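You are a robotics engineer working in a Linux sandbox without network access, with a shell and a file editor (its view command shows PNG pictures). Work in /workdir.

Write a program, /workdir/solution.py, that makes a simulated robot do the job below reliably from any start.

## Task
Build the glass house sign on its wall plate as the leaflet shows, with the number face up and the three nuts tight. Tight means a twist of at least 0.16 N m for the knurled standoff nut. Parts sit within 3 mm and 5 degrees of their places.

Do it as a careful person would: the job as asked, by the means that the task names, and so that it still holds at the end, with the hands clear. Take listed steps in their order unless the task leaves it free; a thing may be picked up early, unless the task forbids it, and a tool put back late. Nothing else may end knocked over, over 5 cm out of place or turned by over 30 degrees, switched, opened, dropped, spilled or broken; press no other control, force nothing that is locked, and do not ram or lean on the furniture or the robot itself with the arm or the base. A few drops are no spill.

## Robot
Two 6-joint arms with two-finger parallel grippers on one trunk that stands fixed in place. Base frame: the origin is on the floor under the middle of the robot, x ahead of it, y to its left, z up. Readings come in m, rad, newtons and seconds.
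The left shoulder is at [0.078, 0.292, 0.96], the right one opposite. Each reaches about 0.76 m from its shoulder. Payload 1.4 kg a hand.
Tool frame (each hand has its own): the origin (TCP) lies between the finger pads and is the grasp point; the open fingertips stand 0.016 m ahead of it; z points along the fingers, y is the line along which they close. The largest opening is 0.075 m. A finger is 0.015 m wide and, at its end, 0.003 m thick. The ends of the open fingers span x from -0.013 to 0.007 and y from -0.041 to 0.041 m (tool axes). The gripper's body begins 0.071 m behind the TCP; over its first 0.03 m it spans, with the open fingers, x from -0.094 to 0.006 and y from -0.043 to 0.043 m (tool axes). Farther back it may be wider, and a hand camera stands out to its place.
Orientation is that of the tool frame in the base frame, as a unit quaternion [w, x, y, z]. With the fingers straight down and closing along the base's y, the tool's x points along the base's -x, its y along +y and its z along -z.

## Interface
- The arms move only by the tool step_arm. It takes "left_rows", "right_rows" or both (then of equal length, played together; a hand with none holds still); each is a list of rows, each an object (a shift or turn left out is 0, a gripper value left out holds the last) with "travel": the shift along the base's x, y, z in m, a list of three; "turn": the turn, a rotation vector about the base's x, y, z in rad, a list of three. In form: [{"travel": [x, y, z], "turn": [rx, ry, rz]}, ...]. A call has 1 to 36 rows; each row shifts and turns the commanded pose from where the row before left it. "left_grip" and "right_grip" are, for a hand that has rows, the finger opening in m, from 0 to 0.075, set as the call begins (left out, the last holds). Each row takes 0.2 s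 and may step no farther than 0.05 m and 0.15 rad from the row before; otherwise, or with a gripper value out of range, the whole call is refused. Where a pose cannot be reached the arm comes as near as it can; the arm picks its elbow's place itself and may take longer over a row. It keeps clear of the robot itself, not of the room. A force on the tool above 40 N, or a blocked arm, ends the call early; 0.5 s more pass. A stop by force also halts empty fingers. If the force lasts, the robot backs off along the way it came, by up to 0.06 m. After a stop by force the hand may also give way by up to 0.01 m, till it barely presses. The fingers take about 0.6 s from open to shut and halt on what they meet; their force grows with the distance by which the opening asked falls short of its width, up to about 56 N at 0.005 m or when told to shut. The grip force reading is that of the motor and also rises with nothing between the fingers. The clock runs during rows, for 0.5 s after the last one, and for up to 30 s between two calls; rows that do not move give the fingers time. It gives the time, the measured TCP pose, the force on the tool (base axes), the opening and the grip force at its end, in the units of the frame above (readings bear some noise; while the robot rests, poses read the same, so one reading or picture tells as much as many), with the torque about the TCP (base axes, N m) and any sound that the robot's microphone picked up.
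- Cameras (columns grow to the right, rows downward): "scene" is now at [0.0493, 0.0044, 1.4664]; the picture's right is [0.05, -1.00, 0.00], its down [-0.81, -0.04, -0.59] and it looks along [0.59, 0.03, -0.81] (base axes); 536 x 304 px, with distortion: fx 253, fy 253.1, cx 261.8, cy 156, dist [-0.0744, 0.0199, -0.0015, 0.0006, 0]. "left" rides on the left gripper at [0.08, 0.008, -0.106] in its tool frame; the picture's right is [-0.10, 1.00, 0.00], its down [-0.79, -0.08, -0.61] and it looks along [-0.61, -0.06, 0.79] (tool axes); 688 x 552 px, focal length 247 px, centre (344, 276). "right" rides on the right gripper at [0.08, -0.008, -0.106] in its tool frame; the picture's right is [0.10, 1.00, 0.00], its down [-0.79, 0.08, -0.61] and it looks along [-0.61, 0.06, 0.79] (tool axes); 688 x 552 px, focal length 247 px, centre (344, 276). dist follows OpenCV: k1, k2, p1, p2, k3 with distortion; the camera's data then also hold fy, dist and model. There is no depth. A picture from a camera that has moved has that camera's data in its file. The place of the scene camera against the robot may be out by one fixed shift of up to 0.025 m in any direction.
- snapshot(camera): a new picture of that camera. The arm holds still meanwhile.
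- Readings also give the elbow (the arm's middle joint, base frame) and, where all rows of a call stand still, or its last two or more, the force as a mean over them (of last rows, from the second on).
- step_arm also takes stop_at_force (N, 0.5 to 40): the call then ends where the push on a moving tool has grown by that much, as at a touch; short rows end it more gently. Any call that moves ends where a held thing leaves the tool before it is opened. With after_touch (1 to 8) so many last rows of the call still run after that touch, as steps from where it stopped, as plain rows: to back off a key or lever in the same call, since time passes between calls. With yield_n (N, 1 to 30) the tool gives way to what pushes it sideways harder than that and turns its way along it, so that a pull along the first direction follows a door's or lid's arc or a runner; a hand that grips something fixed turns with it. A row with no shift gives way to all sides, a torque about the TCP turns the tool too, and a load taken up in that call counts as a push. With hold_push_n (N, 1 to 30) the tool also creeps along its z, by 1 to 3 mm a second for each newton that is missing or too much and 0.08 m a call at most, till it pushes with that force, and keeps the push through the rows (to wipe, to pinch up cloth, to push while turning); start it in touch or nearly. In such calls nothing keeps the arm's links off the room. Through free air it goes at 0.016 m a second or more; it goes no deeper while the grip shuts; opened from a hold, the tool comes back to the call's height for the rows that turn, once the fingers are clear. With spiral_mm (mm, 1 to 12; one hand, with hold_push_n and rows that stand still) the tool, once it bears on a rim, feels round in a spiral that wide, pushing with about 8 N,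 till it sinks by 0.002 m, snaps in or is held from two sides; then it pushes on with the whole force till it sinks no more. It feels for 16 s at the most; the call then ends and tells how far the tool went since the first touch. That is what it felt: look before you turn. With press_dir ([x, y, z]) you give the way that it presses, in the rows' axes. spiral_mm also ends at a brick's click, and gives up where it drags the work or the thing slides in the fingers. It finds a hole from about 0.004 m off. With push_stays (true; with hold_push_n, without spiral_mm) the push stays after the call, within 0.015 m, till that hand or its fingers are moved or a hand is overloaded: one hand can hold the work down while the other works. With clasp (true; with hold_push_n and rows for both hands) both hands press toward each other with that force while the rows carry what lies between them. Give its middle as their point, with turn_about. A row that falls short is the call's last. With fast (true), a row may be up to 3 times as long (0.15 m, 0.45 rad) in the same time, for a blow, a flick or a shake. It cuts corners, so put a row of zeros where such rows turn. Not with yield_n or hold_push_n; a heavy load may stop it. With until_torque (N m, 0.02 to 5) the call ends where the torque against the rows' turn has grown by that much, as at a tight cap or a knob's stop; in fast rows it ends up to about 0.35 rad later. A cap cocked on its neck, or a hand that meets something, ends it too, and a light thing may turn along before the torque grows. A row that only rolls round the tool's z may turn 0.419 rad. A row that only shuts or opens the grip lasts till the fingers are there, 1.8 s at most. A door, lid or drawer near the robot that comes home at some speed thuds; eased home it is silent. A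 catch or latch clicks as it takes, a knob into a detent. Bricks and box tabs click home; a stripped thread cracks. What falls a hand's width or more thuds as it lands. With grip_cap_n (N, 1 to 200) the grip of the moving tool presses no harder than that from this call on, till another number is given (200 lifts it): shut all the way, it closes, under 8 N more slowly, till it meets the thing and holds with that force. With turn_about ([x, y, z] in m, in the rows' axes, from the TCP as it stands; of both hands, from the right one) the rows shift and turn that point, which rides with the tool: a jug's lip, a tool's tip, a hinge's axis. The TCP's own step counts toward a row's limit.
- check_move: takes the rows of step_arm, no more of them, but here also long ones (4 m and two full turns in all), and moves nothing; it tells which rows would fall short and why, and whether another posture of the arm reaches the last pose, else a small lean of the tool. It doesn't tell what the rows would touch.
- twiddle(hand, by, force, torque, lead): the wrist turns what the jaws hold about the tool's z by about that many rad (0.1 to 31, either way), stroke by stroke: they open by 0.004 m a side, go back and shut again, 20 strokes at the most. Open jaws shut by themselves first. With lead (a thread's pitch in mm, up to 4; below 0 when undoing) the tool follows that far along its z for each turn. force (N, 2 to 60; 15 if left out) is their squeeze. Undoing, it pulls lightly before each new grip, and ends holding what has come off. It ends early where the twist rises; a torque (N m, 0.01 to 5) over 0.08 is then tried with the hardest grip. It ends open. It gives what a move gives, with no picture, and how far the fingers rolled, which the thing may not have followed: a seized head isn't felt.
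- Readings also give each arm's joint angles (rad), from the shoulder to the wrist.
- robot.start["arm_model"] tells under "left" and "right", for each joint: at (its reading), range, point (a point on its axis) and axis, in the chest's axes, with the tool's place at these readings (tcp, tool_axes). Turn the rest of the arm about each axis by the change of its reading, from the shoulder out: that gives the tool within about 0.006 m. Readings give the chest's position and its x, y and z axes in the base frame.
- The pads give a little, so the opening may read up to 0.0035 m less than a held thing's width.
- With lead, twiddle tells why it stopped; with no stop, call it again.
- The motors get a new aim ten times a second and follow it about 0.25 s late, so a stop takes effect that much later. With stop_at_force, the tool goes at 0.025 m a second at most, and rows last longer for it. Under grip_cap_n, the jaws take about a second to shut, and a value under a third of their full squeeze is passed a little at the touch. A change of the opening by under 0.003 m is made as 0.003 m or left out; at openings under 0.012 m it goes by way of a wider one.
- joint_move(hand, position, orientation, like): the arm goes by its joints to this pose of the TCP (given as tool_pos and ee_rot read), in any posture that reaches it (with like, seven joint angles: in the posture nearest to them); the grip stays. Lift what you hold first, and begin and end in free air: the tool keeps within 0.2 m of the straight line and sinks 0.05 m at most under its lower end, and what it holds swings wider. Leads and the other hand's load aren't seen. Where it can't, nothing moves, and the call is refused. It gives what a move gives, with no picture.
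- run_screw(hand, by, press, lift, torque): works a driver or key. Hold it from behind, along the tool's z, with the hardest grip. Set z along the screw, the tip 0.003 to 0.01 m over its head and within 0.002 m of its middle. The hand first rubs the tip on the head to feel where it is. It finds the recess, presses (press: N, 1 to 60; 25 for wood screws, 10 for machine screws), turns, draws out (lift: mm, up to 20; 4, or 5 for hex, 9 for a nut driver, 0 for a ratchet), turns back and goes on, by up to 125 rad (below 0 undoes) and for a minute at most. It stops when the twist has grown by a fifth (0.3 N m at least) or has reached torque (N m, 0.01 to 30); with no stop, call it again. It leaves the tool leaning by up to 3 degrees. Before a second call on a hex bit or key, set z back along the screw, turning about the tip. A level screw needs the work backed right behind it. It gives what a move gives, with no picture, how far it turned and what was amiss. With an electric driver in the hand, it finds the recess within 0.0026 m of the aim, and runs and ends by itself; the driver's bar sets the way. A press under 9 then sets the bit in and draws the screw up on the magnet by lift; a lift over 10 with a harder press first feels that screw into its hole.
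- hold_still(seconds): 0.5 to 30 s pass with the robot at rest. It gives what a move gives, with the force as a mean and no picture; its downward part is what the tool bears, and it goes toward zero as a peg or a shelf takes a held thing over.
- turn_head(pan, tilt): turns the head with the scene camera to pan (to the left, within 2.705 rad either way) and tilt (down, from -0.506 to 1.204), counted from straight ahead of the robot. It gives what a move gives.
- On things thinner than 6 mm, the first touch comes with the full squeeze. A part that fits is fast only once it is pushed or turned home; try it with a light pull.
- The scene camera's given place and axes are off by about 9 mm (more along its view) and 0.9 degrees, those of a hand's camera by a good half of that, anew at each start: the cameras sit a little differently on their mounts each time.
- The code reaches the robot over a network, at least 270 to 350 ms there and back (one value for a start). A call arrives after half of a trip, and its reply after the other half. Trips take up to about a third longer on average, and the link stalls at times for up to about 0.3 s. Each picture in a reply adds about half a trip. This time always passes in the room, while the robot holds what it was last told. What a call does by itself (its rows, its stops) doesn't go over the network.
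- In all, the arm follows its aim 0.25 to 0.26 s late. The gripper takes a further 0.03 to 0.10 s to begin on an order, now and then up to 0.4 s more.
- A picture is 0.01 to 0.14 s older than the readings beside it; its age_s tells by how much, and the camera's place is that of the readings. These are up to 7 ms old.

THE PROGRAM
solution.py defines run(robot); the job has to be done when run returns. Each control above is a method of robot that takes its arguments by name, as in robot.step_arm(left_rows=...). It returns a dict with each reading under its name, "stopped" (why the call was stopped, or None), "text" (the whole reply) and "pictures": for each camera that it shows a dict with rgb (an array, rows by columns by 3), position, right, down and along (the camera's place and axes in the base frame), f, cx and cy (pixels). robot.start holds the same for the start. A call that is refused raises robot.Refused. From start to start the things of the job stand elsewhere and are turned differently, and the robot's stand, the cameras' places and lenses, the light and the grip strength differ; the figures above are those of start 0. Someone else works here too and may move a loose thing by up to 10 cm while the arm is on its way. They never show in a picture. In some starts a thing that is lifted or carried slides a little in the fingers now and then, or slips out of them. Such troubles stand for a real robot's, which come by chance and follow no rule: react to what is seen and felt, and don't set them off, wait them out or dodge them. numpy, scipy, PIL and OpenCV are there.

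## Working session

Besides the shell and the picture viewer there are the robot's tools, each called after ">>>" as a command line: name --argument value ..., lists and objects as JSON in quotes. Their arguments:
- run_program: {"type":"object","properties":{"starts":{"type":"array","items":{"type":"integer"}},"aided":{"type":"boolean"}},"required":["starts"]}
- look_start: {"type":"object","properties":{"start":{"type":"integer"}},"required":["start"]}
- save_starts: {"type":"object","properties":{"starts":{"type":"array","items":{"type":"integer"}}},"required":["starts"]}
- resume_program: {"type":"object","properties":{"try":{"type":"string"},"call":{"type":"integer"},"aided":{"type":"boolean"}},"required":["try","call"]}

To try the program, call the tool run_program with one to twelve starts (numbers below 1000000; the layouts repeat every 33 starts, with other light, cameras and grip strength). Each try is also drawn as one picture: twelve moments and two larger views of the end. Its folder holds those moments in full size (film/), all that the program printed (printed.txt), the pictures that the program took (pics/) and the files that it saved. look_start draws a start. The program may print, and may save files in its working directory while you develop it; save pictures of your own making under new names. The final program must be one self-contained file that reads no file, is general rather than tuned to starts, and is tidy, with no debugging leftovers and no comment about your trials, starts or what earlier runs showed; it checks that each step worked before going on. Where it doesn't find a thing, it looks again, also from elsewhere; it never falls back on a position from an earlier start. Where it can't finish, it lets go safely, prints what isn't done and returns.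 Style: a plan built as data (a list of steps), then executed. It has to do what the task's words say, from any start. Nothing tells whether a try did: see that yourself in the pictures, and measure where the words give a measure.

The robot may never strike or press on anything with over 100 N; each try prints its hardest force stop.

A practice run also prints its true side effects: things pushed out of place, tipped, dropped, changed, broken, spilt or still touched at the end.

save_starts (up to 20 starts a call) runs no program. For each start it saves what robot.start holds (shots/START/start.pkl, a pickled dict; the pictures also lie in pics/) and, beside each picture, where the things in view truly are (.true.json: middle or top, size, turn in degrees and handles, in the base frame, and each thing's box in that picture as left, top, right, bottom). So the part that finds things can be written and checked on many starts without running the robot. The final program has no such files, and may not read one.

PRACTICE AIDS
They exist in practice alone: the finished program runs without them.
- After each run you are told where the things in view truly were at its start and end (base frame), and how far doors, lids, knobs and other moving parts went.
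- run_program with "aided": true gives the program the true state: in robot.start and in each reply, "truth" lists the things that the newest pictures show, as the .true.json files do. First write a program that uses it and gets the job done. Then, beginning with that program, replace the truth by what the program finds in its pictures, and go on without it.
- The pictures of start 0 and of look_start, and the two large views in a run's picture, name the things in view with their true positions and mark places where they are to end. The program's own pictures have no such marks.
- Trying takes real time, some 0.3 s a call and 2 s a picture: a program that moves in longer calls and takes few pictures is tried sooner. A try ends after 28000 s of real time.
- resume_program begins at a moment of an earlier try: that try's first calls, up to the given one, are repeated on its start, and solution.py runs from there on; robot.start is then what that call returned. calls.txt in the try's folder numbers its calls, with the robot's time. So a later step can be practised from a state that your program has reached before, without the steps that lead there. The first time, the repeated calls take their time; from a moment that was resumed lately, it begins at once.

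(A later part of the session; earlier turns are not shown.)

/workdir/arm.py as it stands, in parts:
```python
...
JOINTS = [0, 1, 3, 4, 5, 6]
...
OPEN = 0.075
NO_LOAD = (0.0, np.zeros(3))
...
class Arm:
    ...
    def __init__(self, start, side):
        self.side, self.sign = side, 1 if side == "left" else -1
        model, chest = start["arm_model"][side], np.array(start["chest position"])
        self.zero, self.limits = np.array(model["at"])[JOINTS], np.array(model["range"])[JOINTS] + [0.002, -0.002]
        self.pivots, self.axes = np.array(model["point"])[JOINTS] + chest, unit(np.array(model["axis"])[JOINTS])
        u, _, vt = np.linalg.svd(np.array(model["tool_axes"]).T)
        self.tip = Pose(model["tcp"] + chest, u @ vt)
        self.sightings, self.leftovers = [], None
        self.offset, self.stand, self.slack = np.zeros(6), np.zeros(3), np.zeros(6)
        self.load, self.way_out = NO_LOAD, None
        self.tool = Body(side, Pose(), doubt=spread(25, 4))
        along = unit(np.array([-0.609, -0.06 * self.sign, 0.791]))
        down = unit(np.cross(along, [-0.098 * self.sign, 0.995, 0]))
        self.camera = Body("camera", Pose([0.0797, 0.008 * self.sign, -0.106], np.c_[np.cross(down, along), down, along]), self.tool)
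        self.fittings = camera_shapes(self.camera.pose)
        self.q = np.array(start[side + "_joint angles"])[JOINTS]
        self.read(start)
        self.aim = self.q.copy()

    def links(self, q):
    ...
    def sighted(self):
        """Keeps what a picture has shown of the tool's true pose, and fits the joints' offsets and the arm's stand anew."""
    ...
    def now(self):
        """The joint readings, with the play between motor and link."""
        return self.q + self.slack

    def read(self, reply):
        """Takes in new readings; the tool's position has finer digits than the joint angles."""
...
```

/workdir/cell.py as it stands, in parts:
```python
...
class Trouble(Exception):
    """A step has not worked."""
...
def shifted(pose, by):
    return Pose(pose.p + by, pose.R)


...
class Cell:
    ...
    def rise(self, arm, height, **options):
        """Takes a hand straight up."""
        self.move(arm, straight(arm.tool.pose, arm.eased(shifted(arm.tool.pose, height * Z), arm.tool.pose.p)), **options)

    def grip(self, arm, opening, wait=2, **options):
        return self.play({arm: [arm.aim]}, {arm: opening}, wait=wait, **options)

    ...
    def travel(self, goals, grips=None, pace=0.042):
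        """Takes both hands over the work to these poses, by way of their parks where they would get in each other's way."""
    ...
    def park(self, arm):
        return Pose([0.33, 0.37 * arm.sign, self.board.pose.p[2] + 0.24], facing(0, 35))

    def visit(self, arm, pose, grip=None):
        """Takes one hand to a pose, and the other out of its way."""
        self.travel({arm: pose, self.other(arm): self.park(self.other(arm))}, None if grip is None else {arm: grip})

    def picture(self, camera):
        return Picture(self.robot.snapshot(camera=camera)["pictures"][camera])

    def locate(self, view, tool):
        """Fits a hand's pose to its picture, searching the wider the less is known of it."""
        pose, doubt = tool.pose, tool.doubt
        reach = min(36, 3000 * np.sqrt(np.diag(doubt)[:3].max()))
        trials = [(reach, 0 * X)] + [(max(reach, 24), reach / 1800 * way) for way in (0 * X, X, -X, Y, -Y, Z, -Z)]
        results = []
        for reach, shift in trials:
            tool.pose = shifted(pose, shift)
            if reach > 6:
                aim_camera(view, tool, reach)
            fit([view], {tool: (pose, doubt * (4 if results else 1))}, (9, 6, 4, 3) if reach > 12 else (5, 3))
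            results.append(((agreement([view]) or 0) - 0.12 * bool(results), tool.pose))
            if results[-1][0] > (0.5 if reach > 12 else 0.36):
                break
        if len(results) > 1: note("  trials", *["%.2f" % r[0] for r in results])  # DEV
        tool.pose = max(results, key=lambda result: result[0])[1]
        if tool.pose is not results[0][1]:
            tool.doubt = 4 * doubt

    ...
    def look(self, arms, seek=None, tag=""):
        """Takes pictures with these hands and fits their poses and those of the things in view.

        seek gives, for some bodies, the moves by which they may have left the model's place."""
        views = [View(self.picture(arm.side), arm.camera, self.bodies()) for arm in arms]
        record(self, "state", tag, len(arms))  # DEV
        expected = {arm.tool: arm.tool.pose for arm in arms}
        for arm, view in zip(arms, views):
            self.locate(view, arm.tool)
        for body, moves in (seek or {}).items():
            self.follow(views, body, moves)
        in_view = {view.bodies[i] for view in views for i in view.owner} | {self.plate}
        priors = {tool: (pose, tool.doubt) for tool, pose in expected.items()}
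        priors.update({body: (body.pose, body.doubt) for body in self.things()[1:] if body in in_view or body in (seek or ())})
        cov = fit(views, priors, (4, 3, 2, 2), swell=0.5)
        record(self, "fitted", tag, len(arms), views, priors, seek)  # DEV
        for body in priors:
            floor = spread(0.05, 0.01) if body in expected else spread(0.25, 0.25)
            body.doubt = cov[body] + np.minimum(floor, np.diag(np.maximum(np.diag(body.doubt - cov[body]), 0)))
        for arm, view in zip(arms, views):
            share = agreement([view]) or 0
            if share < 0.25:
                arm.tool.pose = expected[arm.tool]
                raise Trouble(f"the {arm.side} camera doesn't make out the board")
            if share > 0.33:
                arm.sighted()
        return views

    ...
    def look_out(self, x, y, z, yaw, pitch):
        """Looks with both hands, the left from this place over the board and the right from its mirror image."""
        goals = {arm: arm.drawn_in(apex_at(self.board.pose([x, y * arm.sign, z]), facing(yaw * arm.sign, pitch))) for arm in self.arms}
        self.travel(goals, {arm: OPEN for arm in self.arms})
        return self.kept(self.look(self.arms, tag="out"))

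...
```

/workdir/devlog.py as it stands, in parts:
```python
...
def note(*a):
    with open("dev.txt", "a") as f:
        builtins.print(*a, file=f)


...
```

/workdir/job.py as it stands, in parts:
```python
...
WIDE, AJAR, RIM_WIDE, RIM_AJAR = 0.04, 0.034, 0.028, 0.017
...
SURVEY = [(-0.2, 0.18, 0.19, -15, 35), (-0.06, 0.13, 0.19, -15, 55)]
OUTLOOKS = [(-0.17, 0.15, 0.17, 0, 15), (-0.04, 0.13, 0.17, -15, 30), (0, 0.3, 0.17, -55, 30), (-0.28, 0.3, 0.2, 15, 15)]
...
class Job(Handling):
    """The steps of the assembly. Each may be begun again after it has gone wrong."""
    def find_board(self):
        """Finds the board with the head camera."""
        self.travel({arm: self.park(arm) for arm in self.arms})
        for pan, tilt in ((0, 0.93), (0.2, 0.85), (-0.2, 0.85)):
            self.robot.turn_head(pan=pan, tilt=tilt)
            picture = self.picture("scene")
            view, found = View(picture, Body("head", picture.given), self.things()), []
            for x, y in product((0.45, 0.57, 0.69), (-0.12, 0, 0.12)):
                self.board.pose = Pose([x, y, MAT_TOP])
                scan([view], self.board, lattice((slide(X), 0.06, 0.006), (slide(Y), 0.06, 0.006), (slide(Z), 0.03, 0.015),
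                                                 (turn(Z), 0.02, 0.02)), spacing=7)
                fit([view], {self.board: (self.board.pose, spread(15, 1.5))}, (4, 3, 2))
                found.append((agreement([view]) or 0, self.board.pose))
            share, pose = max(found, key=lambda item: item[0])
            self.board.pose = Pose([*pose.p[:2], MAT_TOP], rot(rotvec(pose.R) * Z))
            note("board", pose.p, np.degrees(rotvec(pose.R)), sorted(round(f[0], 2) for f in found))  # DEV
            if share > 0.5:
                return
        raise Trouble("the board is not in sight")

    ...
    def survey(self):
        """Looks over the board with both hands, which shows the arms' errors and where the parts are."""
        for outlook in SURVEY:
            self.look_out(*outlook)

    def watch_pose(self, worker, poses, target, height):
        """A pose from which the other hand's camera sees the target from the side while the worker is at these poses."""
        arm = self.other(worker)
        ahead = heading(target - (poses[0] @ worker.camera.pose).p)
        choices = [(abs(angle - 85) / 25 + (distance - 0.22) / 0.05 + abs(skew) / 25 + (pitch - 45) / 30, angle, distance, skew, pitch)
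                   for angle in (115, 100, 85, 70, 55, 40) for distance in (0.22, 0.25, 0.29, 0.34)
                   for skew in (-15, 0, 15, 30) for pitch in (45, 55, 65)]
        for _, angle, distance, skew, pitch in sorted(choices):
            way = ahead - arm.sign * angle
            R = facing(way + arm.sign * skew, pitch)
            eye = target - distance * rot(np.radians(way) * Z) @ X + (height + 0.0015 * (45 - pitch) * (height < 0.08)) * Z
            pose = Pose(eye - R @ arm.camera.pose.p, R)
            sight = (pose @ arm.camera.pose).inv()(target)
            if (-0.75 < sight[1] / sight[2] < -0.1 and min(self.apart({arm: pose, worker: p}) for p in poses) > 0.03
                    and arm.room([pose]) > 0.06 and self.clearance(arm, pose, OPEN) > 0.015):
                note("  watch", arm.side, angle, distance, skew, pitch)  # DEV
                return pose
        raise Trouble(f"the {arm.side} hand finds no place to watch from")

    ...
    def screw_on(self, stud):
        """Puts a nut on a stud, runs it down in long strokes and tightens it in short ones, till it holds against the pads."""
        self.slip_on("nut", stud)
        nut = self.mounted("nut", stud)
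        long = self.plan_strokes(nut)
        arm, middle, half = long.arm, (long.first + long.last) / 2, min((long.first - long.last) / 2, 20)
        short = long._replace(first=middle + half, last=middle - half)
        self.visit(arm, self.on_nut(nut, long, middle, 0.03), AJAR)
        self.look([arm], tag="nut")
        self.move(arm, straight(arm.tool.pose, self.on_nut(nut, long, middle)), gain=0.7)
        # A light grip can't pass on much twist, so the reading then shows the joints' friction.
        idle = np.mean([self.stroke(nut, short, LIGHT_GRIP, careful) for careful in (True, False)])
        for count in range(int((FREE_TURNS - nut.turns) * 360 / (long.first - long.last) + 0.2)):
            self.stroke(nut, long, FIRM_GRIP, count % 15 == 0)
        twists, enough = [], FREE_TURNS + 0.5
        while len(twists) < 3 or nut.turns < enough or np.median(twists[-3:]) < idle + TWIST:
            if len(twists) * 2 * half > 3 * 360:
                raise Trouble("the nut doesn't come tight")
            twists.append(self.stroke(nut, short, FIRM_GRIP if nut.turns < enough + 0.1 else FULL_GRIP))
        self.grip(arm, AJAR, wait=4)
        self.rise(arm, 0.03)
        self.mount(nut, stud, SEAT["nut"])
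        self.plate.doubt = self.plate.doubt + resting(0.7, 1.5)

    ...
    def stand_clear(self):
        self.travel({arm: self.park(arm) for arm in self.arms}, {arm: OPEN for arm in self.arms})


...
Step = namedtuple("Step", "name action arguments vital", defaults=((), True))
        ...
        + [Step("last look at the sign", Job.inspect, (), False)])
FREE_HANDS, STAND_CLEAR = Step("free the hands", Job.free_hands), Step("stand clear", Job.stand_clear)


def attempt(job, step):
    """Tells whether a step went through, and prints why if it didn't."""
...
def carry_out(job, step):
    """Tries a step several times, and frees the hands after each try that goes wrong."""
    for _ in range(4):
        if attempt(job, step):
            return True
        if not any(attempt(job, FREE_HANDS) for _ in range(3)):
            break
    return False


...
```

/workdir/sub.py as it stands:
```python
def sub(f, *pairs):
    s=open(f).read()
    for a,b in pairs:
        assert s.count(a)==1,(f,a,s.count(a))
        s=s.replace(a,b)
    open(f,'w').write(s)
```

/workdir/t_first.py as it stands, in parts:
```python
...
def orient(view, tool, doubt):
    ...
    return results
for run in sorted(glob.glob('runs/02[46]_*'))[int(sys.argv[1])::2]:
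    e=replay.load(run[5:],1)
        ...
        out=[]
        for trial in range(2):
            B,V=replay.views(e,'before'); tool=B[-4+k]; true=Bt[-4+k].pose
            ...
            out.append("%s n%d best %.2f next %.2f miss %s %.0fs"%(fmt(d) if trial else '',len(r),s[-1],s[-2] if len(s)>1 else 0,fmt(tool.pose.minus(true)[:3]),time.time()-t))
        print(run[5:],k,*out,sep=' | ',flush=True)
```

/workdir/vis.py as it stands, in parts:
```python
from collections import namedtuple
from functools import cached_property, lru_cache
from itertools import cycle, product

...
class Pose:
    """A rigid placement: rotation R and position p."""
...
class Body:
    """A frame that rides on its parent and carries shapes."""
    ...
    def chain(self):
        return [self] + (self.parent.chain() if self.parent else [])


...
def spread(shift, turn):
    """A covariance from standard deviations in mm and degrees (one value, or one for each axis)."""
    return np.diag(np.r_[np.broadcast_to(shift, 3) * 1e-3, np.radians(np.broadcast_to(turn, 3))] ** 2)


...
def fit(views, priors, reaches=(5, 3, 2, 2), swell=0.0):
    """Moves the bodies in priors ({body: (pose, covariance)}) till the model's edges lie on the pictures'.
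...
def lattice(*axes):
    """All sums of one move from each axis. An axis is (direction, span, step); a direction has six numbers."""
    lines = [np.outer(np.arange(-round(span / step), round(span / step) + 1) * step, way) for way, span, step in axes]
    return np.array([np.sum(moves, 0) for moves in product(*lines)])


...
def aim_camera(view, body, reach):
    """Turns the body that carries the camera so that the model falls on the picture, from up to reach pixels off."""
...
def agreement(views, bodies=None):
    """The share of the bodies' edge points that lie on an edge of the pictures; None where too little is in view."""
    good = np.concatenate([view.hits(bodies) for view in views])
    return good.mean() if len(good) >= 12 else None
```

```bash
cd /workdir; export OMP_NUM_THREADS=1; sed -i "s#runs/02\[46\]_\*#runs/026_*#; s/range(2):/range(9):/; s/print(run\[5:\],k,\*out,sep=' | '/print(run[5:],k,*out,sep='\\\\n  '/" t_first.py; (python t_first.py 0 > tmp/f0.txt 2>&1 &  python t_first.py 1 > tmp/f1.txt 2>&1; wait); cat tmp/f0.txt tmp/f1.txt
```

```text
026_start31
  0
   n2 best 0.85 next 0.30 miss [-0.7 -1.3 0.7] 2s
  [-25.8 -38.3 -1.1 ; 1.9 0.3 -1.6] n1 best 0.83 next 0.00 miss [-2.7 -1.6 0.4] 1s
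  [34.5 -25.4 10.4 ; 2.8 -2.1 -3.8] n7 best 0.86 next 0.40 miss [-0.8 -1.2 0.6] 6s
  [16.6 -45.5 0.3 ; -7.0 -0.7 -3.7] n7 best 0.82 next 0.44 miss [-2.2 -1.5 0.4] 6s
  [17.9 44.7 -4.4 ; -0.9 1.2 3.1] n3 best 0.86 next 0.40 miss [-0.8 -1.2 0.6] 3s
  [39.4 8.9 10.9 ; -2.0 1.1 2.7] n1 best 0.85 next 0.00 miss [-0.7 -1.2 0.6] 1s
  [-30.0 33.1 -5.9 ; -2.8 -1.4 0.7] n8 best 0.82 next 0.49 miss [-2.2 -1.5 0.4] 6s
  [-14.7 -46.5 -1.7 ; -0.5 1.6 0.6] n2 best 0.83 next 0.36 miss [-2.9 -1.7 0.4] 1s
  [-15.0 46.4 -5.2 ; -0.4 2.4 4.5] n8 best 0.86 next 0.63 miss [-0.9 -1.2 0.6] 5s
026_start31
  1
   n1 best 0.78 next 0.00 miss [0.1 -0.6 -0.5] 1s
  [-35.9 -22.2 12.1 ; 4.0 2.3 0.8] n19 best 0.79 next 0.51 miss [0.1 -0.5 -0.5] 12s
  [31.2 -31.2 11.7 ; 5.9 5.4 3.9] n7 best 0.78 next 0.61 miss [-0.9 -0.8 -0.3] 5s
  [9.8 -48.5 -9.7 ; -0.0 2.0 -3.9] n4 best 0.77 next 0.42 miss [0.2 -0.6 -0.5] 3s
  [23.4 40.6 3.4 ; 2.1 -3.6 -2.0] n14 best 0.78 next 0.48 miss [0.2 -0.5 -0.5] 12s
  [-33.2 27.9 -9.4 ; 5.2 -1.5 1.0] n8 best 0.78 next 0.41 miss [0.2 -0.5 -0.5] 6s
  [-18.4 -44.4 12.7 ; 4.0 1.9 -6.6] n19 best 0.80 next 0.67 miss [-0.4 -0.5 -0.5] 13s
  [-27.2 -36.6 5.5 ; 3.0 -1.9 5.5] n19 best 0.78 next 0.49 miss [0.1 -0.6 -0.5] 16s
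  [40.0 -0.7 -5.3 ; 2.8 0.1 6.0] n10 best 0.78 next 0.39 miss [0.2 -0.6 -0.5] 10s
026_start97
  0
   n1 best 0.84 next 0.00 miss [-1.2 -0.4 0.3] 1s
  [-39.3 -9.6 -5.1 ; -1.1 -3.3 -3.8] n1 best 0.79 next 0.00 miss [-1.8 -0.5 0.2] 1s
  [36.7 -20.0 4.6 ; 3.9 -2.3 5.1] n15 best 0.83 next 0.44 miss [-1.3 -0.4 0.3] 14s
  [39.8 4.6 12.6 ; -1.3 -2.2 0.7] n1 best 0.84 next 0.00 miss [-1.2 -0.4 0.3] 1s
  [39.5 -7.7 1.3 ; -1.8 -4.0 -4.2] n2 best 0.84 next 0.57 miss [-1.2 -0.4 0.3] 1s
  [13.3 -47.1 7.9 ; -0.5 -3.2 2.6] n15 best 0.80 next 0.51 miss [-1.8 -0.5 0.2] 12s
  [36.6 -20.3 -5.7 ; 1.9 -6.8 1.2] n7 best 0.85 next 0.40 miss [-1.1 -0.4 0.3] 6s
  [-7.2 -49.2 0.9 ; -0.2 0.6 2.1] n7 best 0.79 next 0.46 miss [-1.7 -0.5 0.2] 5s
  [36.6 20.2 11.4 ; 2.2 2.5 3.5] n1 best 0.84 next 0.00 miss [-1.2 -0.4 0.3] 1s
026_start97
  1
   n1 best 0.77 next 0.00 miss [-1.1 -0.2 -0.4] 1s
  [39.2 -9.8 6.8 ; 0.2 -4.3 -0.4] n2 best 0.77 next 0.34 miss [-1.0 -0.2 -0.4] 1s
  [5.9 49.5 -11.4 ; 0.8 -1.7 -3.1] n11 best 0.75 next 0.56 miss [-1.4 -0.1 -0.4] 9s
  [-37.0 -19.0 2.1 ; 1.1 4.0 -0.0] n9 best 0.75 next 0.45 miss [-1.4 -0.1 -0.4] 6s
  [38.8 -11.9 11.2 ; 3.5 -7.1 3.7] n7 best 0.79 next 0.35 miss [-0.8 -0.3 -0.4] 6s
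  [24.3 39.7 3.4 ; 1.1 1.1 1.0] n6 best 0.76 next 0.39 miss [-1.2 -0.1 -0.4] 4s
  [-34.6 25.0 -15.2 ; -0.3 -2.4 3.2] n8 best 0.76 next 0.55 miss [-1.3 -0.1 -0.4] 5s
  [-22.6 -41.2 0.7 ; -2.5 -1.5 -0.0] n12 best 0.73 next 0.66 miss [-3.1 0.0 0.1] 7s
  [26.8 -37.1 2.4 ; -0.3 -3.6 -7.2] n1 best 0.73 next 0.00 miss [-2.4 -0.4 -0.4] 1s
026_start64
  0
   n8 best 0.85 next 0.46 miss [12.7 -52.2 4.9] 6s
  [-25.8 -38.3 -1.1 ; 1.9 0.3 -1.6] n8 best 0.85 next 0.59 miss [12.7 -52.2 4.9] 6s
  [34.5 -25.4 10.4 ; 2.8 -2.1 -3.8] n6 best 0.84 next 0.30 miss [12.7 -52.2 4.9] 5s
  [16.6 -45.5 0.3 ; -7.0 -0.7 -3.7] n1 best 0.86 next 0.00 miss [12.8 -52.2 4.9] 1s
  [17.9 44.7 -4.4 ; -0.9 1.2 3.1] n35 best 0.48 next 0.48 miss [20.0 -46.7 1.2] 25s
  [39.4 8.9 10.9 ; -2.0 1.1 2.7] n11 best 0.86 next 0.44 miss [12.8 -52.2 5.0] 8s
  [-30.0 33.1 -5.9 ; -2.8 -1.4 0.7] n35 best 0.46 next 0.46 miss [-9.5 -0.1 -2.9] 25s
  [-14.7 -46.5 -1.7 ; -0.5 1.6 0.6] n1 best 0.77 next 0.00 miss [11.7 -52.2 5.1] 1s
  [-15.0 46.4 -5.2 ; -0.4 2.4 4.5] n35 best 0.48 next 0.47 miss [-12.1 0.1 -4.2] 28s
026_start64
  1
   n3 best 0.81 next 0.42 miss [-0.8 -0.2 -0.2] 3s
  [-35.9 -22.2 12.1 ; 4.0 2.3 0.8] n9 best 0.73 next 0.40 miss [-2.3 -0.0 0.0] 8s
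  [31.2 -31.2 11.7 ; 5.9 5.4 3.9] n17 best 0.82 next 0.53 miss [-0.3 -0.3 -0.2] 13s
  [9.8 -48.5 -9.7 ; -0.0 2.0 -3.9] n4 best 0.75 next 0.40 miss [-1.6 -0.0 -0.1] 3s
  [23.4 40.6 3.4 ; 2.1 -3.6 -2.0] n16 best 0.82 next 0.47 miss [-0.4 -0.3 -0.2] 14s
  [-33.2 27.9 -9.4 ; 5.2 -1.5 1.0] n8 best 0.79 next 0.45 miss [-1.0 -0.2 -0.1] 7s
  [-18.4 -44.4 12.7 ; 4.0 1.9 -6.6] n21 best 0.82 next 0.65 miss [-0.3 -0.3 -0.2] 18s
  [-27.2 -36.6 5.5 ; 3.0 -1.9 5.5] n19 best 0.80 next 0.57 miss [-0.8 -0.2 -0.2] 12s
  [40.0 -0.7 -5.3 ; 2.8 0.1 6.0] n2 best 0.82 next 0.33 miss [-0.2 -0.4 -0.2] 1s
```

```bash
cd /workdir; for f in vis kit arm find cell job; do cmp $f.py old/v8/$f.py; done; ls -t | head -5
```

```text
t_first.py
tmp
runs
solution.py
__pycache__
```

```bash
cd /workdir; export OMP_NUM_THREADS=1; cat > tmp/e.py <<'E'
import sys; sys.path.insert(0,'/workdir')
from sub import sub
sub('arm.py',
('''        self.sightings, self.leftovers = [], None
        self.offset, self.stand, self.slack = np.zeros(6), np.zeros(3), np.zeros(6)
        self.load, self.way_out = NO_LOAD, None
        self.tool = Body(side, Pose(), doubt=spread(25, 4))
''','''        self.load, self.way_out = NO_LOAD, None
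        self.tool = Body(side, Pose())
'''),
('''        self.q = np.array(start[side + "_joint angles"])[JOINTS]
        self.read(start)
        self.aim = self.q.copy()
''','''        self.q, self.slack = np.array(start[side + "_joint angles"])[JOINTS], np.zeros(6)
        self.forget()
        self.read(start)
        self.aim = self.q.copy()

    def forget(self):
        """Starts afresh on the error in the arm's readings."""
        self.sightings, self.leftovers, self.astray = [], None, False
        self.offset, self.stand = np.zeros(6), np.zeros(3)
        self.tool.pose, self.tool.doubt = self.chain(self.now())[0], spread(25, 4)
'''))
sub('cell.py',
('''    def locate(self, view, tool):
''','''    def orient(self, view, tool):
        """Finds a hand's pose from its first picture. The row of parts also fits one place along, so the search is wide."""
        pose, results = tool.pose, []
        for shift in sorted(lattice((X, 0.04, 0.02), (Y, 0.06, 0.02)), key=np.linalg.norm):
            tool.pose = shifted(pose, shift)
            aim_camera(view, tool, 36)
            fit([view], {tool: (pose, tool.doubt)}, (9, 6, 4, 3))
            results.append((agreement([view]) or 0, tool.pose))
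            if results[-1][0] > 0.72:
                break
        if len(results) > 1: note("  orient", *["%.2f" % r[0] for r in results])  # DEV
        tool.pose = max(results, key=lambda result: result[0])[1]

    def locate(self, view, tool):
'''),
('''            self.locate(view, arm.tool)
''','''            (self.locate if arm.sightings else self.orient)(view, arm.tool)
'''),
('''        for arm, view in zip(arms, views):
            share = agreement([view]) or 0
            if share < 0.25:
                arm.tool.pose = expected[arm.tool]
                raise Trouble(f"the {arm.side} camera doesn't make out the board")
            if share > 0.33:
                arm.sighted()
        return views
''','''        for arm, share in [(arm, agreement([view]) or 0) for arm, view in zip(arms, views)]:
            if share < (0.25 if arm.sightings else 0.55):
                arm.tool.pose, arm.astray = expected[arm.tool], True
                raise Trouble(f"the {arm.side} camera doesn't make out the board")
            if share > 0.33:
                arm.sighted()
        return views
'''),
('''    def visit(self, arm, pose, grip=None):
''','''    def park_both(self, grips=None):
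        self.travel({arm: self.park(arm) for arm in self.arms}, grips)

    def visit(self, arm, pose, grip=None):
'''))
sub('job.py',
('''        self.travel({arm: self.park(arm) for arm in self.arms})
        for pan, tilt''','''        self.park_both()
        for pan, tilt'''),
('''        self.travel({arm: self.park(arm) for arm in self.arms}, {arm: OPEN for arm in self.arms})
''','''        self.park_both({arm: OPEN for arm in self.arms})
'''),
('''    def watch_pose(self, worker''','''    def regain_sight(self):
        """Where a hand's camera has lost the board, finds that arm's errors afresh, looking from other places if need be."""
        for outlook in SURVEY[:1] + OUTLOOKS[:2] + SURVEY[1:] if any(arm.astray for arm in self.arms) else ():
            self.park_both()
            for arm in (arm for arm in self.arms if arm.astray):
                arm.forget()
            with suppress(Trouble):
                self.look_out(*outlook)
                self.survey()
                return

    def watch_pose(self, worker'''),
('''                raise Trouble("the nut doesn't come tight")
''','''                raise Trouble(f"the nut turns on at {np.median(twists[-3:]) - idle:.2f} N m")
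'''),
('''        self.grip(arm, AJAR, wait=4)
        self.rise(arm, 0.03)
''','''        print(f"Nut {stud + 1} holds against a twist of {np.median(twists[-3:]) - idle:.2f} N m.")
        self.grip(arm, AJAR, wait=4)
        self.rise(arm, 0.03)
'''),
('''FREE_HANDS, STAND_CLEAR = Step("free the hands", Job.free_hands), Step("stand clear", Job.stand_clear)
''','''RECOVERY = [Step("free the hands", Job.free_hands), Step("regain sight of the board", Job.regain_sight)]
STAND_CLEAR = Step("stand clear", Job.stand_clear)
'''),
('''    """Tries a step several times, and frees the hands after each try that goes wrong."""''','''    """Tries a step several times, and recovers after each try that goes wrong."""'''),
('''        if not any(attempt(job, FREE_HANDS) for _ in range(3)):
''','''        if not all(any(attempt(job, remedy) for _ in range(3)) for remedy in RECOVERY):
'''))
sub('vis.py',('from collections import namedtuple\n','from collections import namedtuple\nfrom contextlib import suppress\n'))
E
python tmp/e.py; grep -n "astray" *.py; sed -n '/def regain_sight/,/def watch_pose/p' job.py
```

```text
arm.py:54:        self.sightings, self.leftovers, self.astray = [], None, False
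cell.py:299:                arm.tool.pose, arm.astray = expected[arm.tool], True
job.py:352:        for outlook in SURVEY[:1] + OUTLOOKS[:2] + SURVEY[1:] if any(arm.astray for arm in self.arms) else ():
job.py:354:            for arm in (arm for arm in self.arms if arm.astray):
    def regain_sight(self):
        """Where a hand's camera has lost the board, finds that arm's errors afresh, looking from other places if need be."""
        for outlook in SURVEY[:1] + OUTLOOKS[:2] + SURVEY[1:] if any(arm.astray for arm in self.arms) else ():
            self.park_both()
            for arm in (arm for arm in self.arms if arm.astray):
                arm.forget()
            with suppress(Trouble):
                self.look_out(*outlook)
                self.survey()
                return

    def watch_pose(self, worker, poses, target, height):
```

>>> run_program --starts '[64,19]' --aided true

```text
start 64: the program ran to its end; ended at 138 s after 68 calls; force stops 0; side effects: none; picture: runs/027_start64/film.png
truly, at the start (base frame, m): green drilled disc middle [0.67, 0.335, 0.822], turned -90.0 degrees; clear number disc middle [0.67, -0.135, 0.822], turned -90.0 degrees; long standoff barrel middle [0.52, 0.306, 0.774], turned 0.0 degrees; short standoff barrel middle [0.52, 0.15, 0.768], turned 0.0 degrees; white nylon bush middle [0.52, 0.05, 0.772], turned 0.0 degrees; long standoff barrel middle [0.52, 0.358, 0.774], turned 0.0 degrees; short standoff barrel middle [0.52, 0.202, 0.768], turned 0.0 degrees; white nylon bush middle [0.52, -0.002, 0.772], turned 0.0 degrees; short standoff barrel middle [0.52, 0.254, 0.768], turned 0.0 degrees; white nylon bush middle [0.52, -0.054, 0.772], turned 0.0 degrees; knurled standoff nut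 middle [0.52, -0.106, 0.767], turned 0.0 degrees; knurled standoff nut middle [0.52, -0.158, 0.767], turned 0.0 degrees; knurled standoff nut middle [0.52, -0.21, 0.767], turned 0.0 degrees; steel wall plate middle [0.662, 0.1, 0.847], turned -90.0 degrees
truly, at the end (base frame, m): green drilled disc middle [0.67, 0.335, 0.822], turned -90.0 degrees; clear number disc middle [0.67, -0.135, 0.822], turned -90.0 degrees; long standoff barrel middle [0.7, 0.101, 0.83], turned -17.0 degrees; short standoff barrel middle [0.52, 0.15, 0.768], turned 0.0 degrees; white nylon bush middle [0.52, 0.05, 0.772], turned 0.0 degrees; long standoff barrel middle [0.52, 0.358, 0.774], turned 0.0 degrees; short standoff barrel middle [0.52, 0.202, 0.768], turned 0.0 degrees; white nylon bush middle [0.52, -0.002, 0.772], turned 0.0 degrees; long standoff barrel middle [0.52, 0.41, 0.774], turned 0.0 degrees; short standoff barrel middle [0.52, 0.254, 0.768], turned 0.0 degrees; white nylon bush middle [0.52, -0.054, 0.772], turned 0.0 degrees; knurled standoff nut middle [0.52, -0.106, 0.767], turned 0.0 degrees; knurled standoff nut middle [0.52, -0.158, 0.767], turned 0.0 degrees; knurled standoff nut middle [0.52, -0.21, 0.767], turned 0.0 degrees
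test: test
test: test
test: test
The sign is built and its nuts are tight.

start 19: the program ran to its end; ended at 117 s after 68 calls; force stops 0; side effects: none; picture: runs/027_start19/film.png
truly, at the start (base frame, m): green drilled disc middle [0.52, 0.235, 0.822], turned -90.0 degrees; clear number disc middle [0.52, -0.235, 0.822], turned -90.0 degrees; long standoff barrel middle [0.37, 0.206, 0.774], turned 0.0 degrees; short standoff barrel middle [0.37, 0.05, 0.768], turned 0.0 degrees; white nylon bush middle [0.37, -0.05, 0.772], turned 0.0 degrees; long standoff barrel middle [0.37, 0.258, 0.774], turned 0.0 degrees; short standoff barrel middle [0.37, 0.102, 0.768], turned 0.0 degrees; white nylon bush middle [0.37, -0.102, 0.772], turned 0.0 degrees; long standoff barrel middle [0.37, 0.31, 0.774], turned 0.0 degrees; short standoff barrel middle [0.37, 0.154, 0.768], turned 0.0 degrees; white nylon bush middle [0.37, -0.154, 0.772], turned 0.0 degrees; knurled standoff nut middle [0.37, -0.206, 0.767], turned 0.0 degrees; knurled standoff nut middle [0.37, -0.258, 0.767], turned 0.0 degrees; knurled standoff nut middle [0.37, -0.31, 0.767], turned 0.0 degrees; steel wall plate middle [0.512, 0.0, 0.847], turned -90.0 degrees; sign work board middle [0.48, 0.0, 0.78], turned -90.0 degrees
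truly, at the end (base frame, m): green drilled disc middle [0.52, 0.235, 0.822], turned -90.0 degrees; clear number disc middle [0.52, -0.235, 0.822], turned -90.0 degrees; long standoff barrel middle [0.55, 0.0, 0.83], turned -17.0 degrees; short standoff barrel middle [0.37, 0.05, 0.768], turned 0.0 degrees; white nylon bush middle [0.37, -0.05, 0.772], turned 0.0 degrees; long standoff barrel middle [0.37, 0.258, 0.774], turned 0.0 degrees; short standoff barrel middle [0.37, 0.102, 0.768], turned 0.0 degrees; white nylon bush middle [0.37, -0.102, 0.772], turned 0.0 degrees; long standoff barrel middle [0.37, 0.31, 0.774], turned 0.0 degrees; short standoff barrel middle [0.37, 0.154, 0.768], turned 0.0 degrees; white nylon bush middle [0.37, -0.154, 0.772], turned 0.0 degrees; knurled standoff nut middle [0.37, -0.206, 0.767], turned 0.0 degrees; knurled standoff nut middle [0.37, -0.258, 0.767], turned 0.0 degrees; knurled standoff nut middle [0.37, -0.31, 0.767], turned 0.0 degrees; steel wall plate middle [0.512, 0.0, 0.847], turned -90.0 degrees; sign work board middle [0.48, 0.0, 0.78], turned -90.0 degrees
test: test
test: test
test: test
The sign is built and its nuts are tight.
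```

```bash
cd /workdir; for d in runs/027*; do echo $d; grep -vE 'settle|down|===' $d/dev.txt | cut -c1-170; done
```

```text
runs/027_start19
## 0 find the board
board [0.4982 0.0193 0.7591] [ 1.194   0.7983 -0.446 ] [0.16, 0.19, 0.21, 0.39, 0.39, 0.43, 0.43, 0.9, 0.9]
## 1 check the hand cameras
mount left [-5.2 3.2 1.5 ; 0.0 -0.1 0.1] 0.93
mount right [0.9 6.3 -6.1 ; -0.1 0.1 0.0] 0.99
## 2 look over the kit
  orient 0.33 0.52 0.25 0.89
look#1 out | left [-1.9 27.0 -7.7 ; -1.3 3.2 -0.8] 0.91 | right [-5.1 19.6 -1.1 ; -1.4 -0.2 -1.2] 0.81
look#2 out | left [0.1 -1.4 0.2 ; 0.3 0.1 0.1] 0.86 | right [-0.2 -1.6 -0.2 ; -0.1 -0.0 0.4] 0.83
## 3 test
TROUBLE test test 29.0
  orient 0.34 0.88
look#3 out | left [-2.6 27.0 -2.1 ; -1.2 3.2 0.4] 0.92 | right [-4.3 20.1 0.3 ; -1.5 -0.2 -0.8] 0.84
look#4 out | left [-0.3 1.2 -2.7 ; -0.2 0.2 -0.3] 0.90 | right [-1.1 -0.3 -1.0 ; -0.2 -0.2 -0.1] 0.79
look#5 out | left [-0.4 -1.5 -1.5 ; 0.1 0.2 -0.1] 0.86 | right [-1.4 -1.9 -0.9 ; -0.2 -0.0 0.4] 0.81
TROUBLE test test 46.3
  orient 0.31 0.86
  orient 0.32 0.48 0.30 0.86
look#6 out | left [-3.0 25.6 -5.0 ; -1.4 3.3 -0.3] 0.91 | right [-4.7 19.8 -0.4 ; -1.3 -0.0 -0.7] 0.85
look#7 out | left [0.9 3.3 -2.7 ; -0.0 -0.1 -0.3] 0.92 | right [-1.6 1.0 -0.9 ; -0.1 -0.0 -0.4] 0.80
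look#8 out | left [0.2 -1.0 -1.3 ; 0.2 0.1 -0.0] 0.86 | right [-1.1 -2.1 -0.7 ; -0.1 0.0 0.2] 0.80
TROUBLE test test 65.3
  orient 0.35 0.42 0.46 0.90
look#9 out | left [-1.8 26.5 -7.5 ; -1.3 3.2 -0.8] 0.91 | right [-5.5 20.1 -0.9 ; -1.3 -0.2 -1.1] 0.82
look#10 out | left [0.1 1.0 0.1 ; 0.1 -0.0 0.0] 0.91 | right [0.2 -0.2 0.3 ; 0.1 -0.1 -0.1] 0.80
look#11 out | left [-0.1 -2.2 -0.6 ; 0.0 0.1 0.1] 0.86 | right [0.3 -2.4 0.1 ; -0.1 -0.1 0.4] 0.82
## 4 long barrel on stud 1
plan long 0 left 45 -13 -30 0.063
look#12 hover | long [0.0 -0.1 0.0 ; -0.0 -0.0 -0.0] 0.99 | left [4.2 -0.9 -0.8 ; -0.1 0.1 0.1] 0.90
look#13 grasp | long [0.1 0.0 0.0 ; -0.0 0.0 -0.0] 0.87 | left [0.6 0.5 0.7 ; -0.0 0.0 0.1] 0.85
  grasp miss [-0.6 1.0 0.9] true [-130  206   14] y0 t0 opening 0.0182 14.9
  watch right 85 0.25 0 55
look#14 over | long [-0.4 -0.2 0.3 ; 0.0 0.5 -0.0] 0.98/1.00 | left [0.0 1.1 -1.3 ; 0.3 0.2 0.1] 0.89 | right [0.8 0.6 1.2 ; -0.2 0.5 -0.0] 0.72
look#15 aim | long [0.0 -0.1 0.0 ; 0.0 -0.1 -0.0] 0.96/0.98 | left [0.6 0.8 -0.4 ; 0.0 0.0 0.1] 0.88 | right [-0.0 -0.0 0.0 ; 0.0 -0.0 0.0] 0.72
  aim [-1.4 -0.9 128.3] true [ 48   0 143] y-17 t0
look#16 fed | long [-0.0 0.0 0.0 ; 0.1 0.1 -0.1] 0.96/0.94 | left [-0.1 -0.2 0.0 ; -0.0 0.0 -0.0] 0.87 | right [0.0 -0.1 -0.0 ; -0.0 0.0 -0.0] 0.70
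  fed [-0.2 -0.8 118.3] true [ 49   0 133] y-17 t0
look#17 done | long [0.2 -0.7 -0.1 ; 0.0 0.0 0.0] 0.92/0.83 | left [0.2 0.1 -0.5 ; 0.0 0.0 0.0] 0.90 | right [-0.0 -0.0 0.0 ; -0.0 -0.0 0.0] 0.69
  done [0.2 -0.7 55.1] 0.88 true [50  0 70] y-17 t0 true [12  0 87] y-90 t0 [0.5 0.1 0.4 ; 0.0 -0.0 -0.2]
runs/027_start64
## 0 find the board
board [0.6672 0.0635 0.7494] [-1.0874 -0.2227 -0.2818] [0.09, 0.13, 0.13, 0.31, 0.34, 0.76, 0.89, 0.89, 0.89]
## 1 check the hand cameras
mount left [6.8 -3.4 -5.8 ; 0.3 -0.0 0.0] 0.98
mount right [6.4 -3.1 -2.7 ; -0.2 -0.1 -0.0] 0.88
## 2 look over the kit
  orient 0.42 0.47 0.33 0.33 0.26 0.29 0.25 0.88
  orient 0.42 0.35 0.81
look#1 out | left [14.9 -36.6 7.5 ; -1.8 -2.7 1.8] 0.89 | right [12.9 -34.1 2.9 ; 2.1 -0.4 -1.7] 0.82
look#2 out | left [-2.2 -0.1 -1.4 ; -0.1 0.3 -0.0] 0.79 | right [-2.4 0.8 -1.8 ; 0.2 0.2 0.1] 0.80
## 3 test
TROUBLE test test 34.7
  orient 0.31 0.32 0.34 0.32 0.44 0.28 0.28 0.84
  orient 0.46 0.37 0.83
look#3 out | left [16.7 -39.4 3.8 ; -1.2 -3.1 2.1] 0.91 | right [15.2 -33.5 2.2 ; 1.6 -0.7 -2.3] 0.83
look#4 out | left [-1.0 1.3 0.2 ; -0.1 0.1 0.0] 0.86 | right [-1.7 -3.2 -0.7 ; 0.5 0.4 0.1] 0.83
look#5 out | left [-2.2 1.3 -0.9 ; 0.1 0.2 -0.0] 0.79 | right [-1.1 -0.4 -1.7 ; -0.0 0.1 0.0] 0.80
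TROUBLE test test 57.8
  orient 0.19 0.15 0.38 0.19 0.30 0.21 0.13 0.88
  orient 0.36 0.31 0.82
look#6 out | left [14.4 -38.6 5.9 ; -1.7 -2.6 1.9] 0.89 | right [13.9 -35.7 2.5 ; 1.9 -0.4 -2.1] 0.83
look#7 out | left [-1.2 0.4 1.1 ; -0.2 -0.1 0.0] 0.86 | right [-0.5 -4.2 0.3 ; 0.2 -0.0 0.2] 0.84
look#8 out | left [-1.9 0.3 -0.4 ; 0.0 0.1 -0.0] 0.79 | right [-1.0 -0.4 -0.9 ; 0.0 0.0 0.1] 0.80
TROUBLE test test 80.7
  orient 0.45 0.47 0.34 0.33 0.26 0.20 0.30 0.88
  orient 0.37 0.37 0.83
look#9 out | left [14.8 -36.9 7.5 ; -1.9 -2.6 1.7] 0.89 | right [12.8 -34.6 3.0 ; 2.2 -0.4 -1.7] 0.83
look#10 out | left [0.7 0.6 0.4 ; -0.0 -0.1 0.2] 0.87 | right [-0.4 -0.0 0.0 ; -0.1 -0.1 -0.1] 0.83
look#11 out | left [-2.3 0.1 -0.9 ; 0.1 0.3 -0.1] 0.79 | right [-2.0 1.5 -1.9 ; 0.2 0.3 0.2] 0.79
## 4 long barrel on stud 1
plan long 0 left 57 -4 -20 0.063
look#12 hover | long [0.2 0.2 0.0 ; -0.0 0.0 -0.0] 0.97 | left [-0.3 -0.3 1.8 ; -0.1 0.0 -0.0] 0.87
look#13 grasp | long [0.0 0.2 0.0 ; 0.0 0.0 -0.0] 0.81 | left [0.3 -1.2 0.9 ; -0.0 -0.0 -0.2] 0.83
  grasp miss [-1.1 -0.6 0.1] true [-130  206   14] y0 t0 opening 0.0181 10.2
  watch right 85 0.25 0 65
  stagger (4, 0) 22 26 26
look#14 over | long [-0.4 -0.1 0.3 ; -0.0 -0.3 0.0] 0.88/0.91 | left [-0.8 0.6 -3.6 ; 0.4 0.3 -0.2] 0.77 | right [1.7 0.8 -1.4 ; -0.1 0.6 -0.2] 0.67
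look#15 aim | long [-0.0 -0.0 0.1 ; 0.0 0.2 -0.0] 0.82/0.98 | left [0.4 1.2 -0.1 ; -0.1 0.0 0.1] 0.77 | right [0.1 0.0 0.1 ; -0.0 -0.0 0.0] 0.67
  aim [-1.0 0.7 122.3] true [ 49   1 137] y-17 t1
look#16 fed | long [0.1 0.0 -0.2 ; -0.0 0.3 0.0] 0.88/1.00 | left [-0.2 0.1 -0.9 ; -0.0 0.1 -0.0] 0.78 | right [-0.1 0.1 0.0 ; 0.0 0.0 0.0] 0.69
  fed [-0.2 -0.2 115.3] true [ 50   0 130] y-17 t1
look#17 done | long [0.3 0.3 0.1 ; -0.0 0.0 -0.0] 0.64/0.62 | left [-0.1 -0.2 0.2 ; -0.1 0.1 0.3] 0.76 | right [-0.3 0.6 -0.2 ; 0.0 -0.0 0.0] 0.67
  done [0.3 0.3 55.3] 0.63 true [50  1 70] y-17 t0 true [13  0 87] y-90 t0 [0.2 0.2 0.4 ; -0.0 0.0 0.0]
```

```bash
cd /workdir; export OMP_NUM_THREADS=1; cat > lint.py <<'E'
import ast,re,collections,builtins
s=open('final.py').read(); t=ast.parse(s)
words=collections.Counter(re.findall(r'[A-Za-z_]\w*',re.sub(r'""".*?"""|#.*','',s,flags=re.S if False else 0)))
for n in ast.walk(t):
    if isinstance(n,(ast.FunctionDef,ast.ClassDef)) and words[n.name]<2 and not n.name.startswith('__'): print('unused def',n.name)
    if isinstance(n,ast.FunctionDef):
        loads={x.id for x in ast.walk(n) if isinstance(x,ast.Name) and isinstance(x.ctx,ast.Load)}
        stores={x.id for x in ast.walk(n) if isinstance(x,ast.Name) and isinstance(x.ctx,ast.Store)}|{a.arg for a in n.args.args}
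        u=stores-loads-{'_','self'}
        if u: print('unused in',n.name,u)
top={x.id for n in t.body if isinstance(n,ast.Assign) for x in ast.walk(n) if isinstance(x,ast.Name) and isinstance(x.ctx,ast.Store)}
top|={a.asname or a.name for n in t.body if isinstance(n,(ast.Import,ast.ImportFrom)) for a in n.names}
print('unused top',[k for k in top if words[k]<2])
defs=top|{n.name for n in ast.walk(t) if isinstance(n,(ast.FunctionDef,ast.ClassDef))}|{x.id for x in ast.walk(t) if isinstance(x,ast.Name) and isinstance(x.ctx,ast.Store)}|{x.arg for x in ast.walk(t) if isinstance(x,ast.arg)}|{x.name for x in ast.walk(t) if isinstance(x,ast.ExceptHandler)}
print('undefined',{x.id for x in ast.walk(t) if isinstance(x,ast.Name)}-defs-set(dir(builtins)))
attrs=collections.Counter(x.attr for x in ast.walk(t) if isinstance(x,ast.Attribute) and isinstance(x.ctx,ast.Load))
print('attrs never read',{x.attr for x in ast.walk(t) if isinstance(x,ast.Attribute) and isinstance(x.ctx,ast.Store)}-set(attrs))
names=[n.name for n in t.body if isinstance(n,(ast.FunctionDef,ast.ClassDef))]+[x.id for n in t.body if isinstance(n,ast.Assign) for x in ast.walk(n) if isinstance(x,ast.Name) and isinstance(x.ctx,ast.Store) and x.id.isupper()]
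print('twice',[k for k,v in collections.Counter(names).items() if v>1])
print('long lines',sum(len(l)>140 for l in s.split('\n')),max(map(len,s.split('\n'))))
E
python lint.py; grep -n "^ *#" final.py | cut -c1-170; head -20 final.py; grep -n -B3 -A3 "def thread" final.py;  awk 'length>140' final.py
```

```text
unused in sides {'eye'}
unused in edges {'eye'}
unused top []
undefined set()
attrs never read set()
twice []
long lines 8 147
97:# How the colour changes from outside an edge to its inside; ANY takes every change.
303:        # Close to the camera a small error spans many pixels, so misfits are counted in coarser units there.
333:        # Blur is even in linear light, so the edge's exact place is taken there.
393:                    # Blur and shading swell or shrink each outline a little, so its size tells nothing of its distance.
474:# The kit, in the board's frame: its origin is on the mat under the wall plate's middle.
490:# How far a part's foot reaches under its origin.
492:# Runs of the outline of the number on the clear disc, in mm, with the paint on their left.
575:# A finger in the tool's frame, in mm (x, y outward from its pad, z): runs of its outline with their outward ways,
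576:# and the corners of its two convex pieces.
618:# The elbow's room counts for less, since a stretched arm is hard to steer.
620:# The wrist has to stay ahead of this point or above it, or it meets the trunk.
625:# Balls (x, y, z, radius) that fill out the wrist, the gripper, its open fingers and its camera.
917:# How far before and above a point the fingertips stand for a close look at it, and the hand's pitch; the best first.
1236:# How high over an upright part's origin the fingertips take it.
1238:# Heights at which a part may be let go on its stud, the best first.
1241:# Finger openings: to take a small part, to let it go, to come at a disc's rim and to leave it.
1243:# The turn (degrees) that starts a nut on its thread before it is let go.
1246:# The thread's pitch, and the twist that a nut is given, with a margin over the 0.16 N m that count as tight.
1248:# The height at which a nut takes its thread, and the turns from there to its seat.
1252:# How far beyond its axis and over its seat the fingertips hold a nut to turn it; the best first.
1254:# The forces with which a fingertip presses on the clear disc and drags it.
1256:# How far over its seat a part may rest on its stud.
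1258:# Places of the left hand (x, y, z over the board; yaw, pitch) for the first look, and for a search.
1261:# A hand, its pose on a disc in the disc's frame, its ways off the rim before and after,
1262:# and either the height at which it lets go on the studs or the angle of a turn on the spot.
1264:# A hand, its pitch, the number of its hold on a nut, and the yaws at which a stroke begins and ends.
1968:        # A light grip can't pass on much twist, so the reading then shows the joints' friction.
2000:# A step's name, its action with any arguments, and whether the later steps depend on it.
"""Builds the glass house sign on its wall plate with two arms, guided by a model of the kit that is fitted to the hand cameras' pictures."""

from collections import namedtuple
from functools import cached_property, lru_cache
from itertools import cycle, product

import cv2
import numpy as np
from scipy.ndimage import gaussian_filter1d
from scipy.spatial import ConvexHull
from scipy.spatial.distance import cdist
from scipy.spatial.transform import Rotation

X, Y, Z = np.eye(3)


def rot(w):
    """Rotation matrix of a rotation vector."""
    return cv2.Rodrigues(np.asarray(w, float))[0]

1664-                break
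1665-            drop = 0.0018
1666-
1667:    def thread(self, arm, part, over, holes, sunk):
1668-        """Gets a held part so far down over the studs' tips. Where it stays on top of them, it is turned a little and tried again."""
1669-        top = STUD_TOP + FOOT[part.name]
1670-        plain = self.watch(arm, part)
"""Builds the glass house sign on its wall plate with two arms, guided by a model of the kit that is fitted to the hand cameras' pictures."""
        points = points[(points[:, 2] < board.p[2] + 0.01) | ~hidden(place.inv()(board.p + 9 * Z), place.inv()(points + 0.008 * Z), shape.planes)]
    inner, outer = (np.concatenate([view.picture.sample(some, blue) for some in np.array_split(view.picture.project(pc[:, None] + r * around), 4)])
                        choices.append((cost + abs(tilt - aim) + 0.5 * i + max(0, -pitch - 30), len(choices), arm, R, opening, held, pitch, askew))
            poses = [apex_at(point, facing(yaw, pitch)) for point in points] + [apex_at(points[-1], facing(yaw + twist, pitch))] * bool(twist)
                put = None if takes[arm, pitch] is None else self.best_yaw(arm, at_stud, pitch, AJAR, [part], spare, FIRST_TURN * (kind == "nut"))
            best = self.on_stud([View(view.picture, view.camera, [b for b in view.bodies if b is not part]) for view in views], kind, part.stud)
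        A careful stroke looks at both of its ends and makes sure that the nut is there. One in which the fingers slide off is done again."""
```

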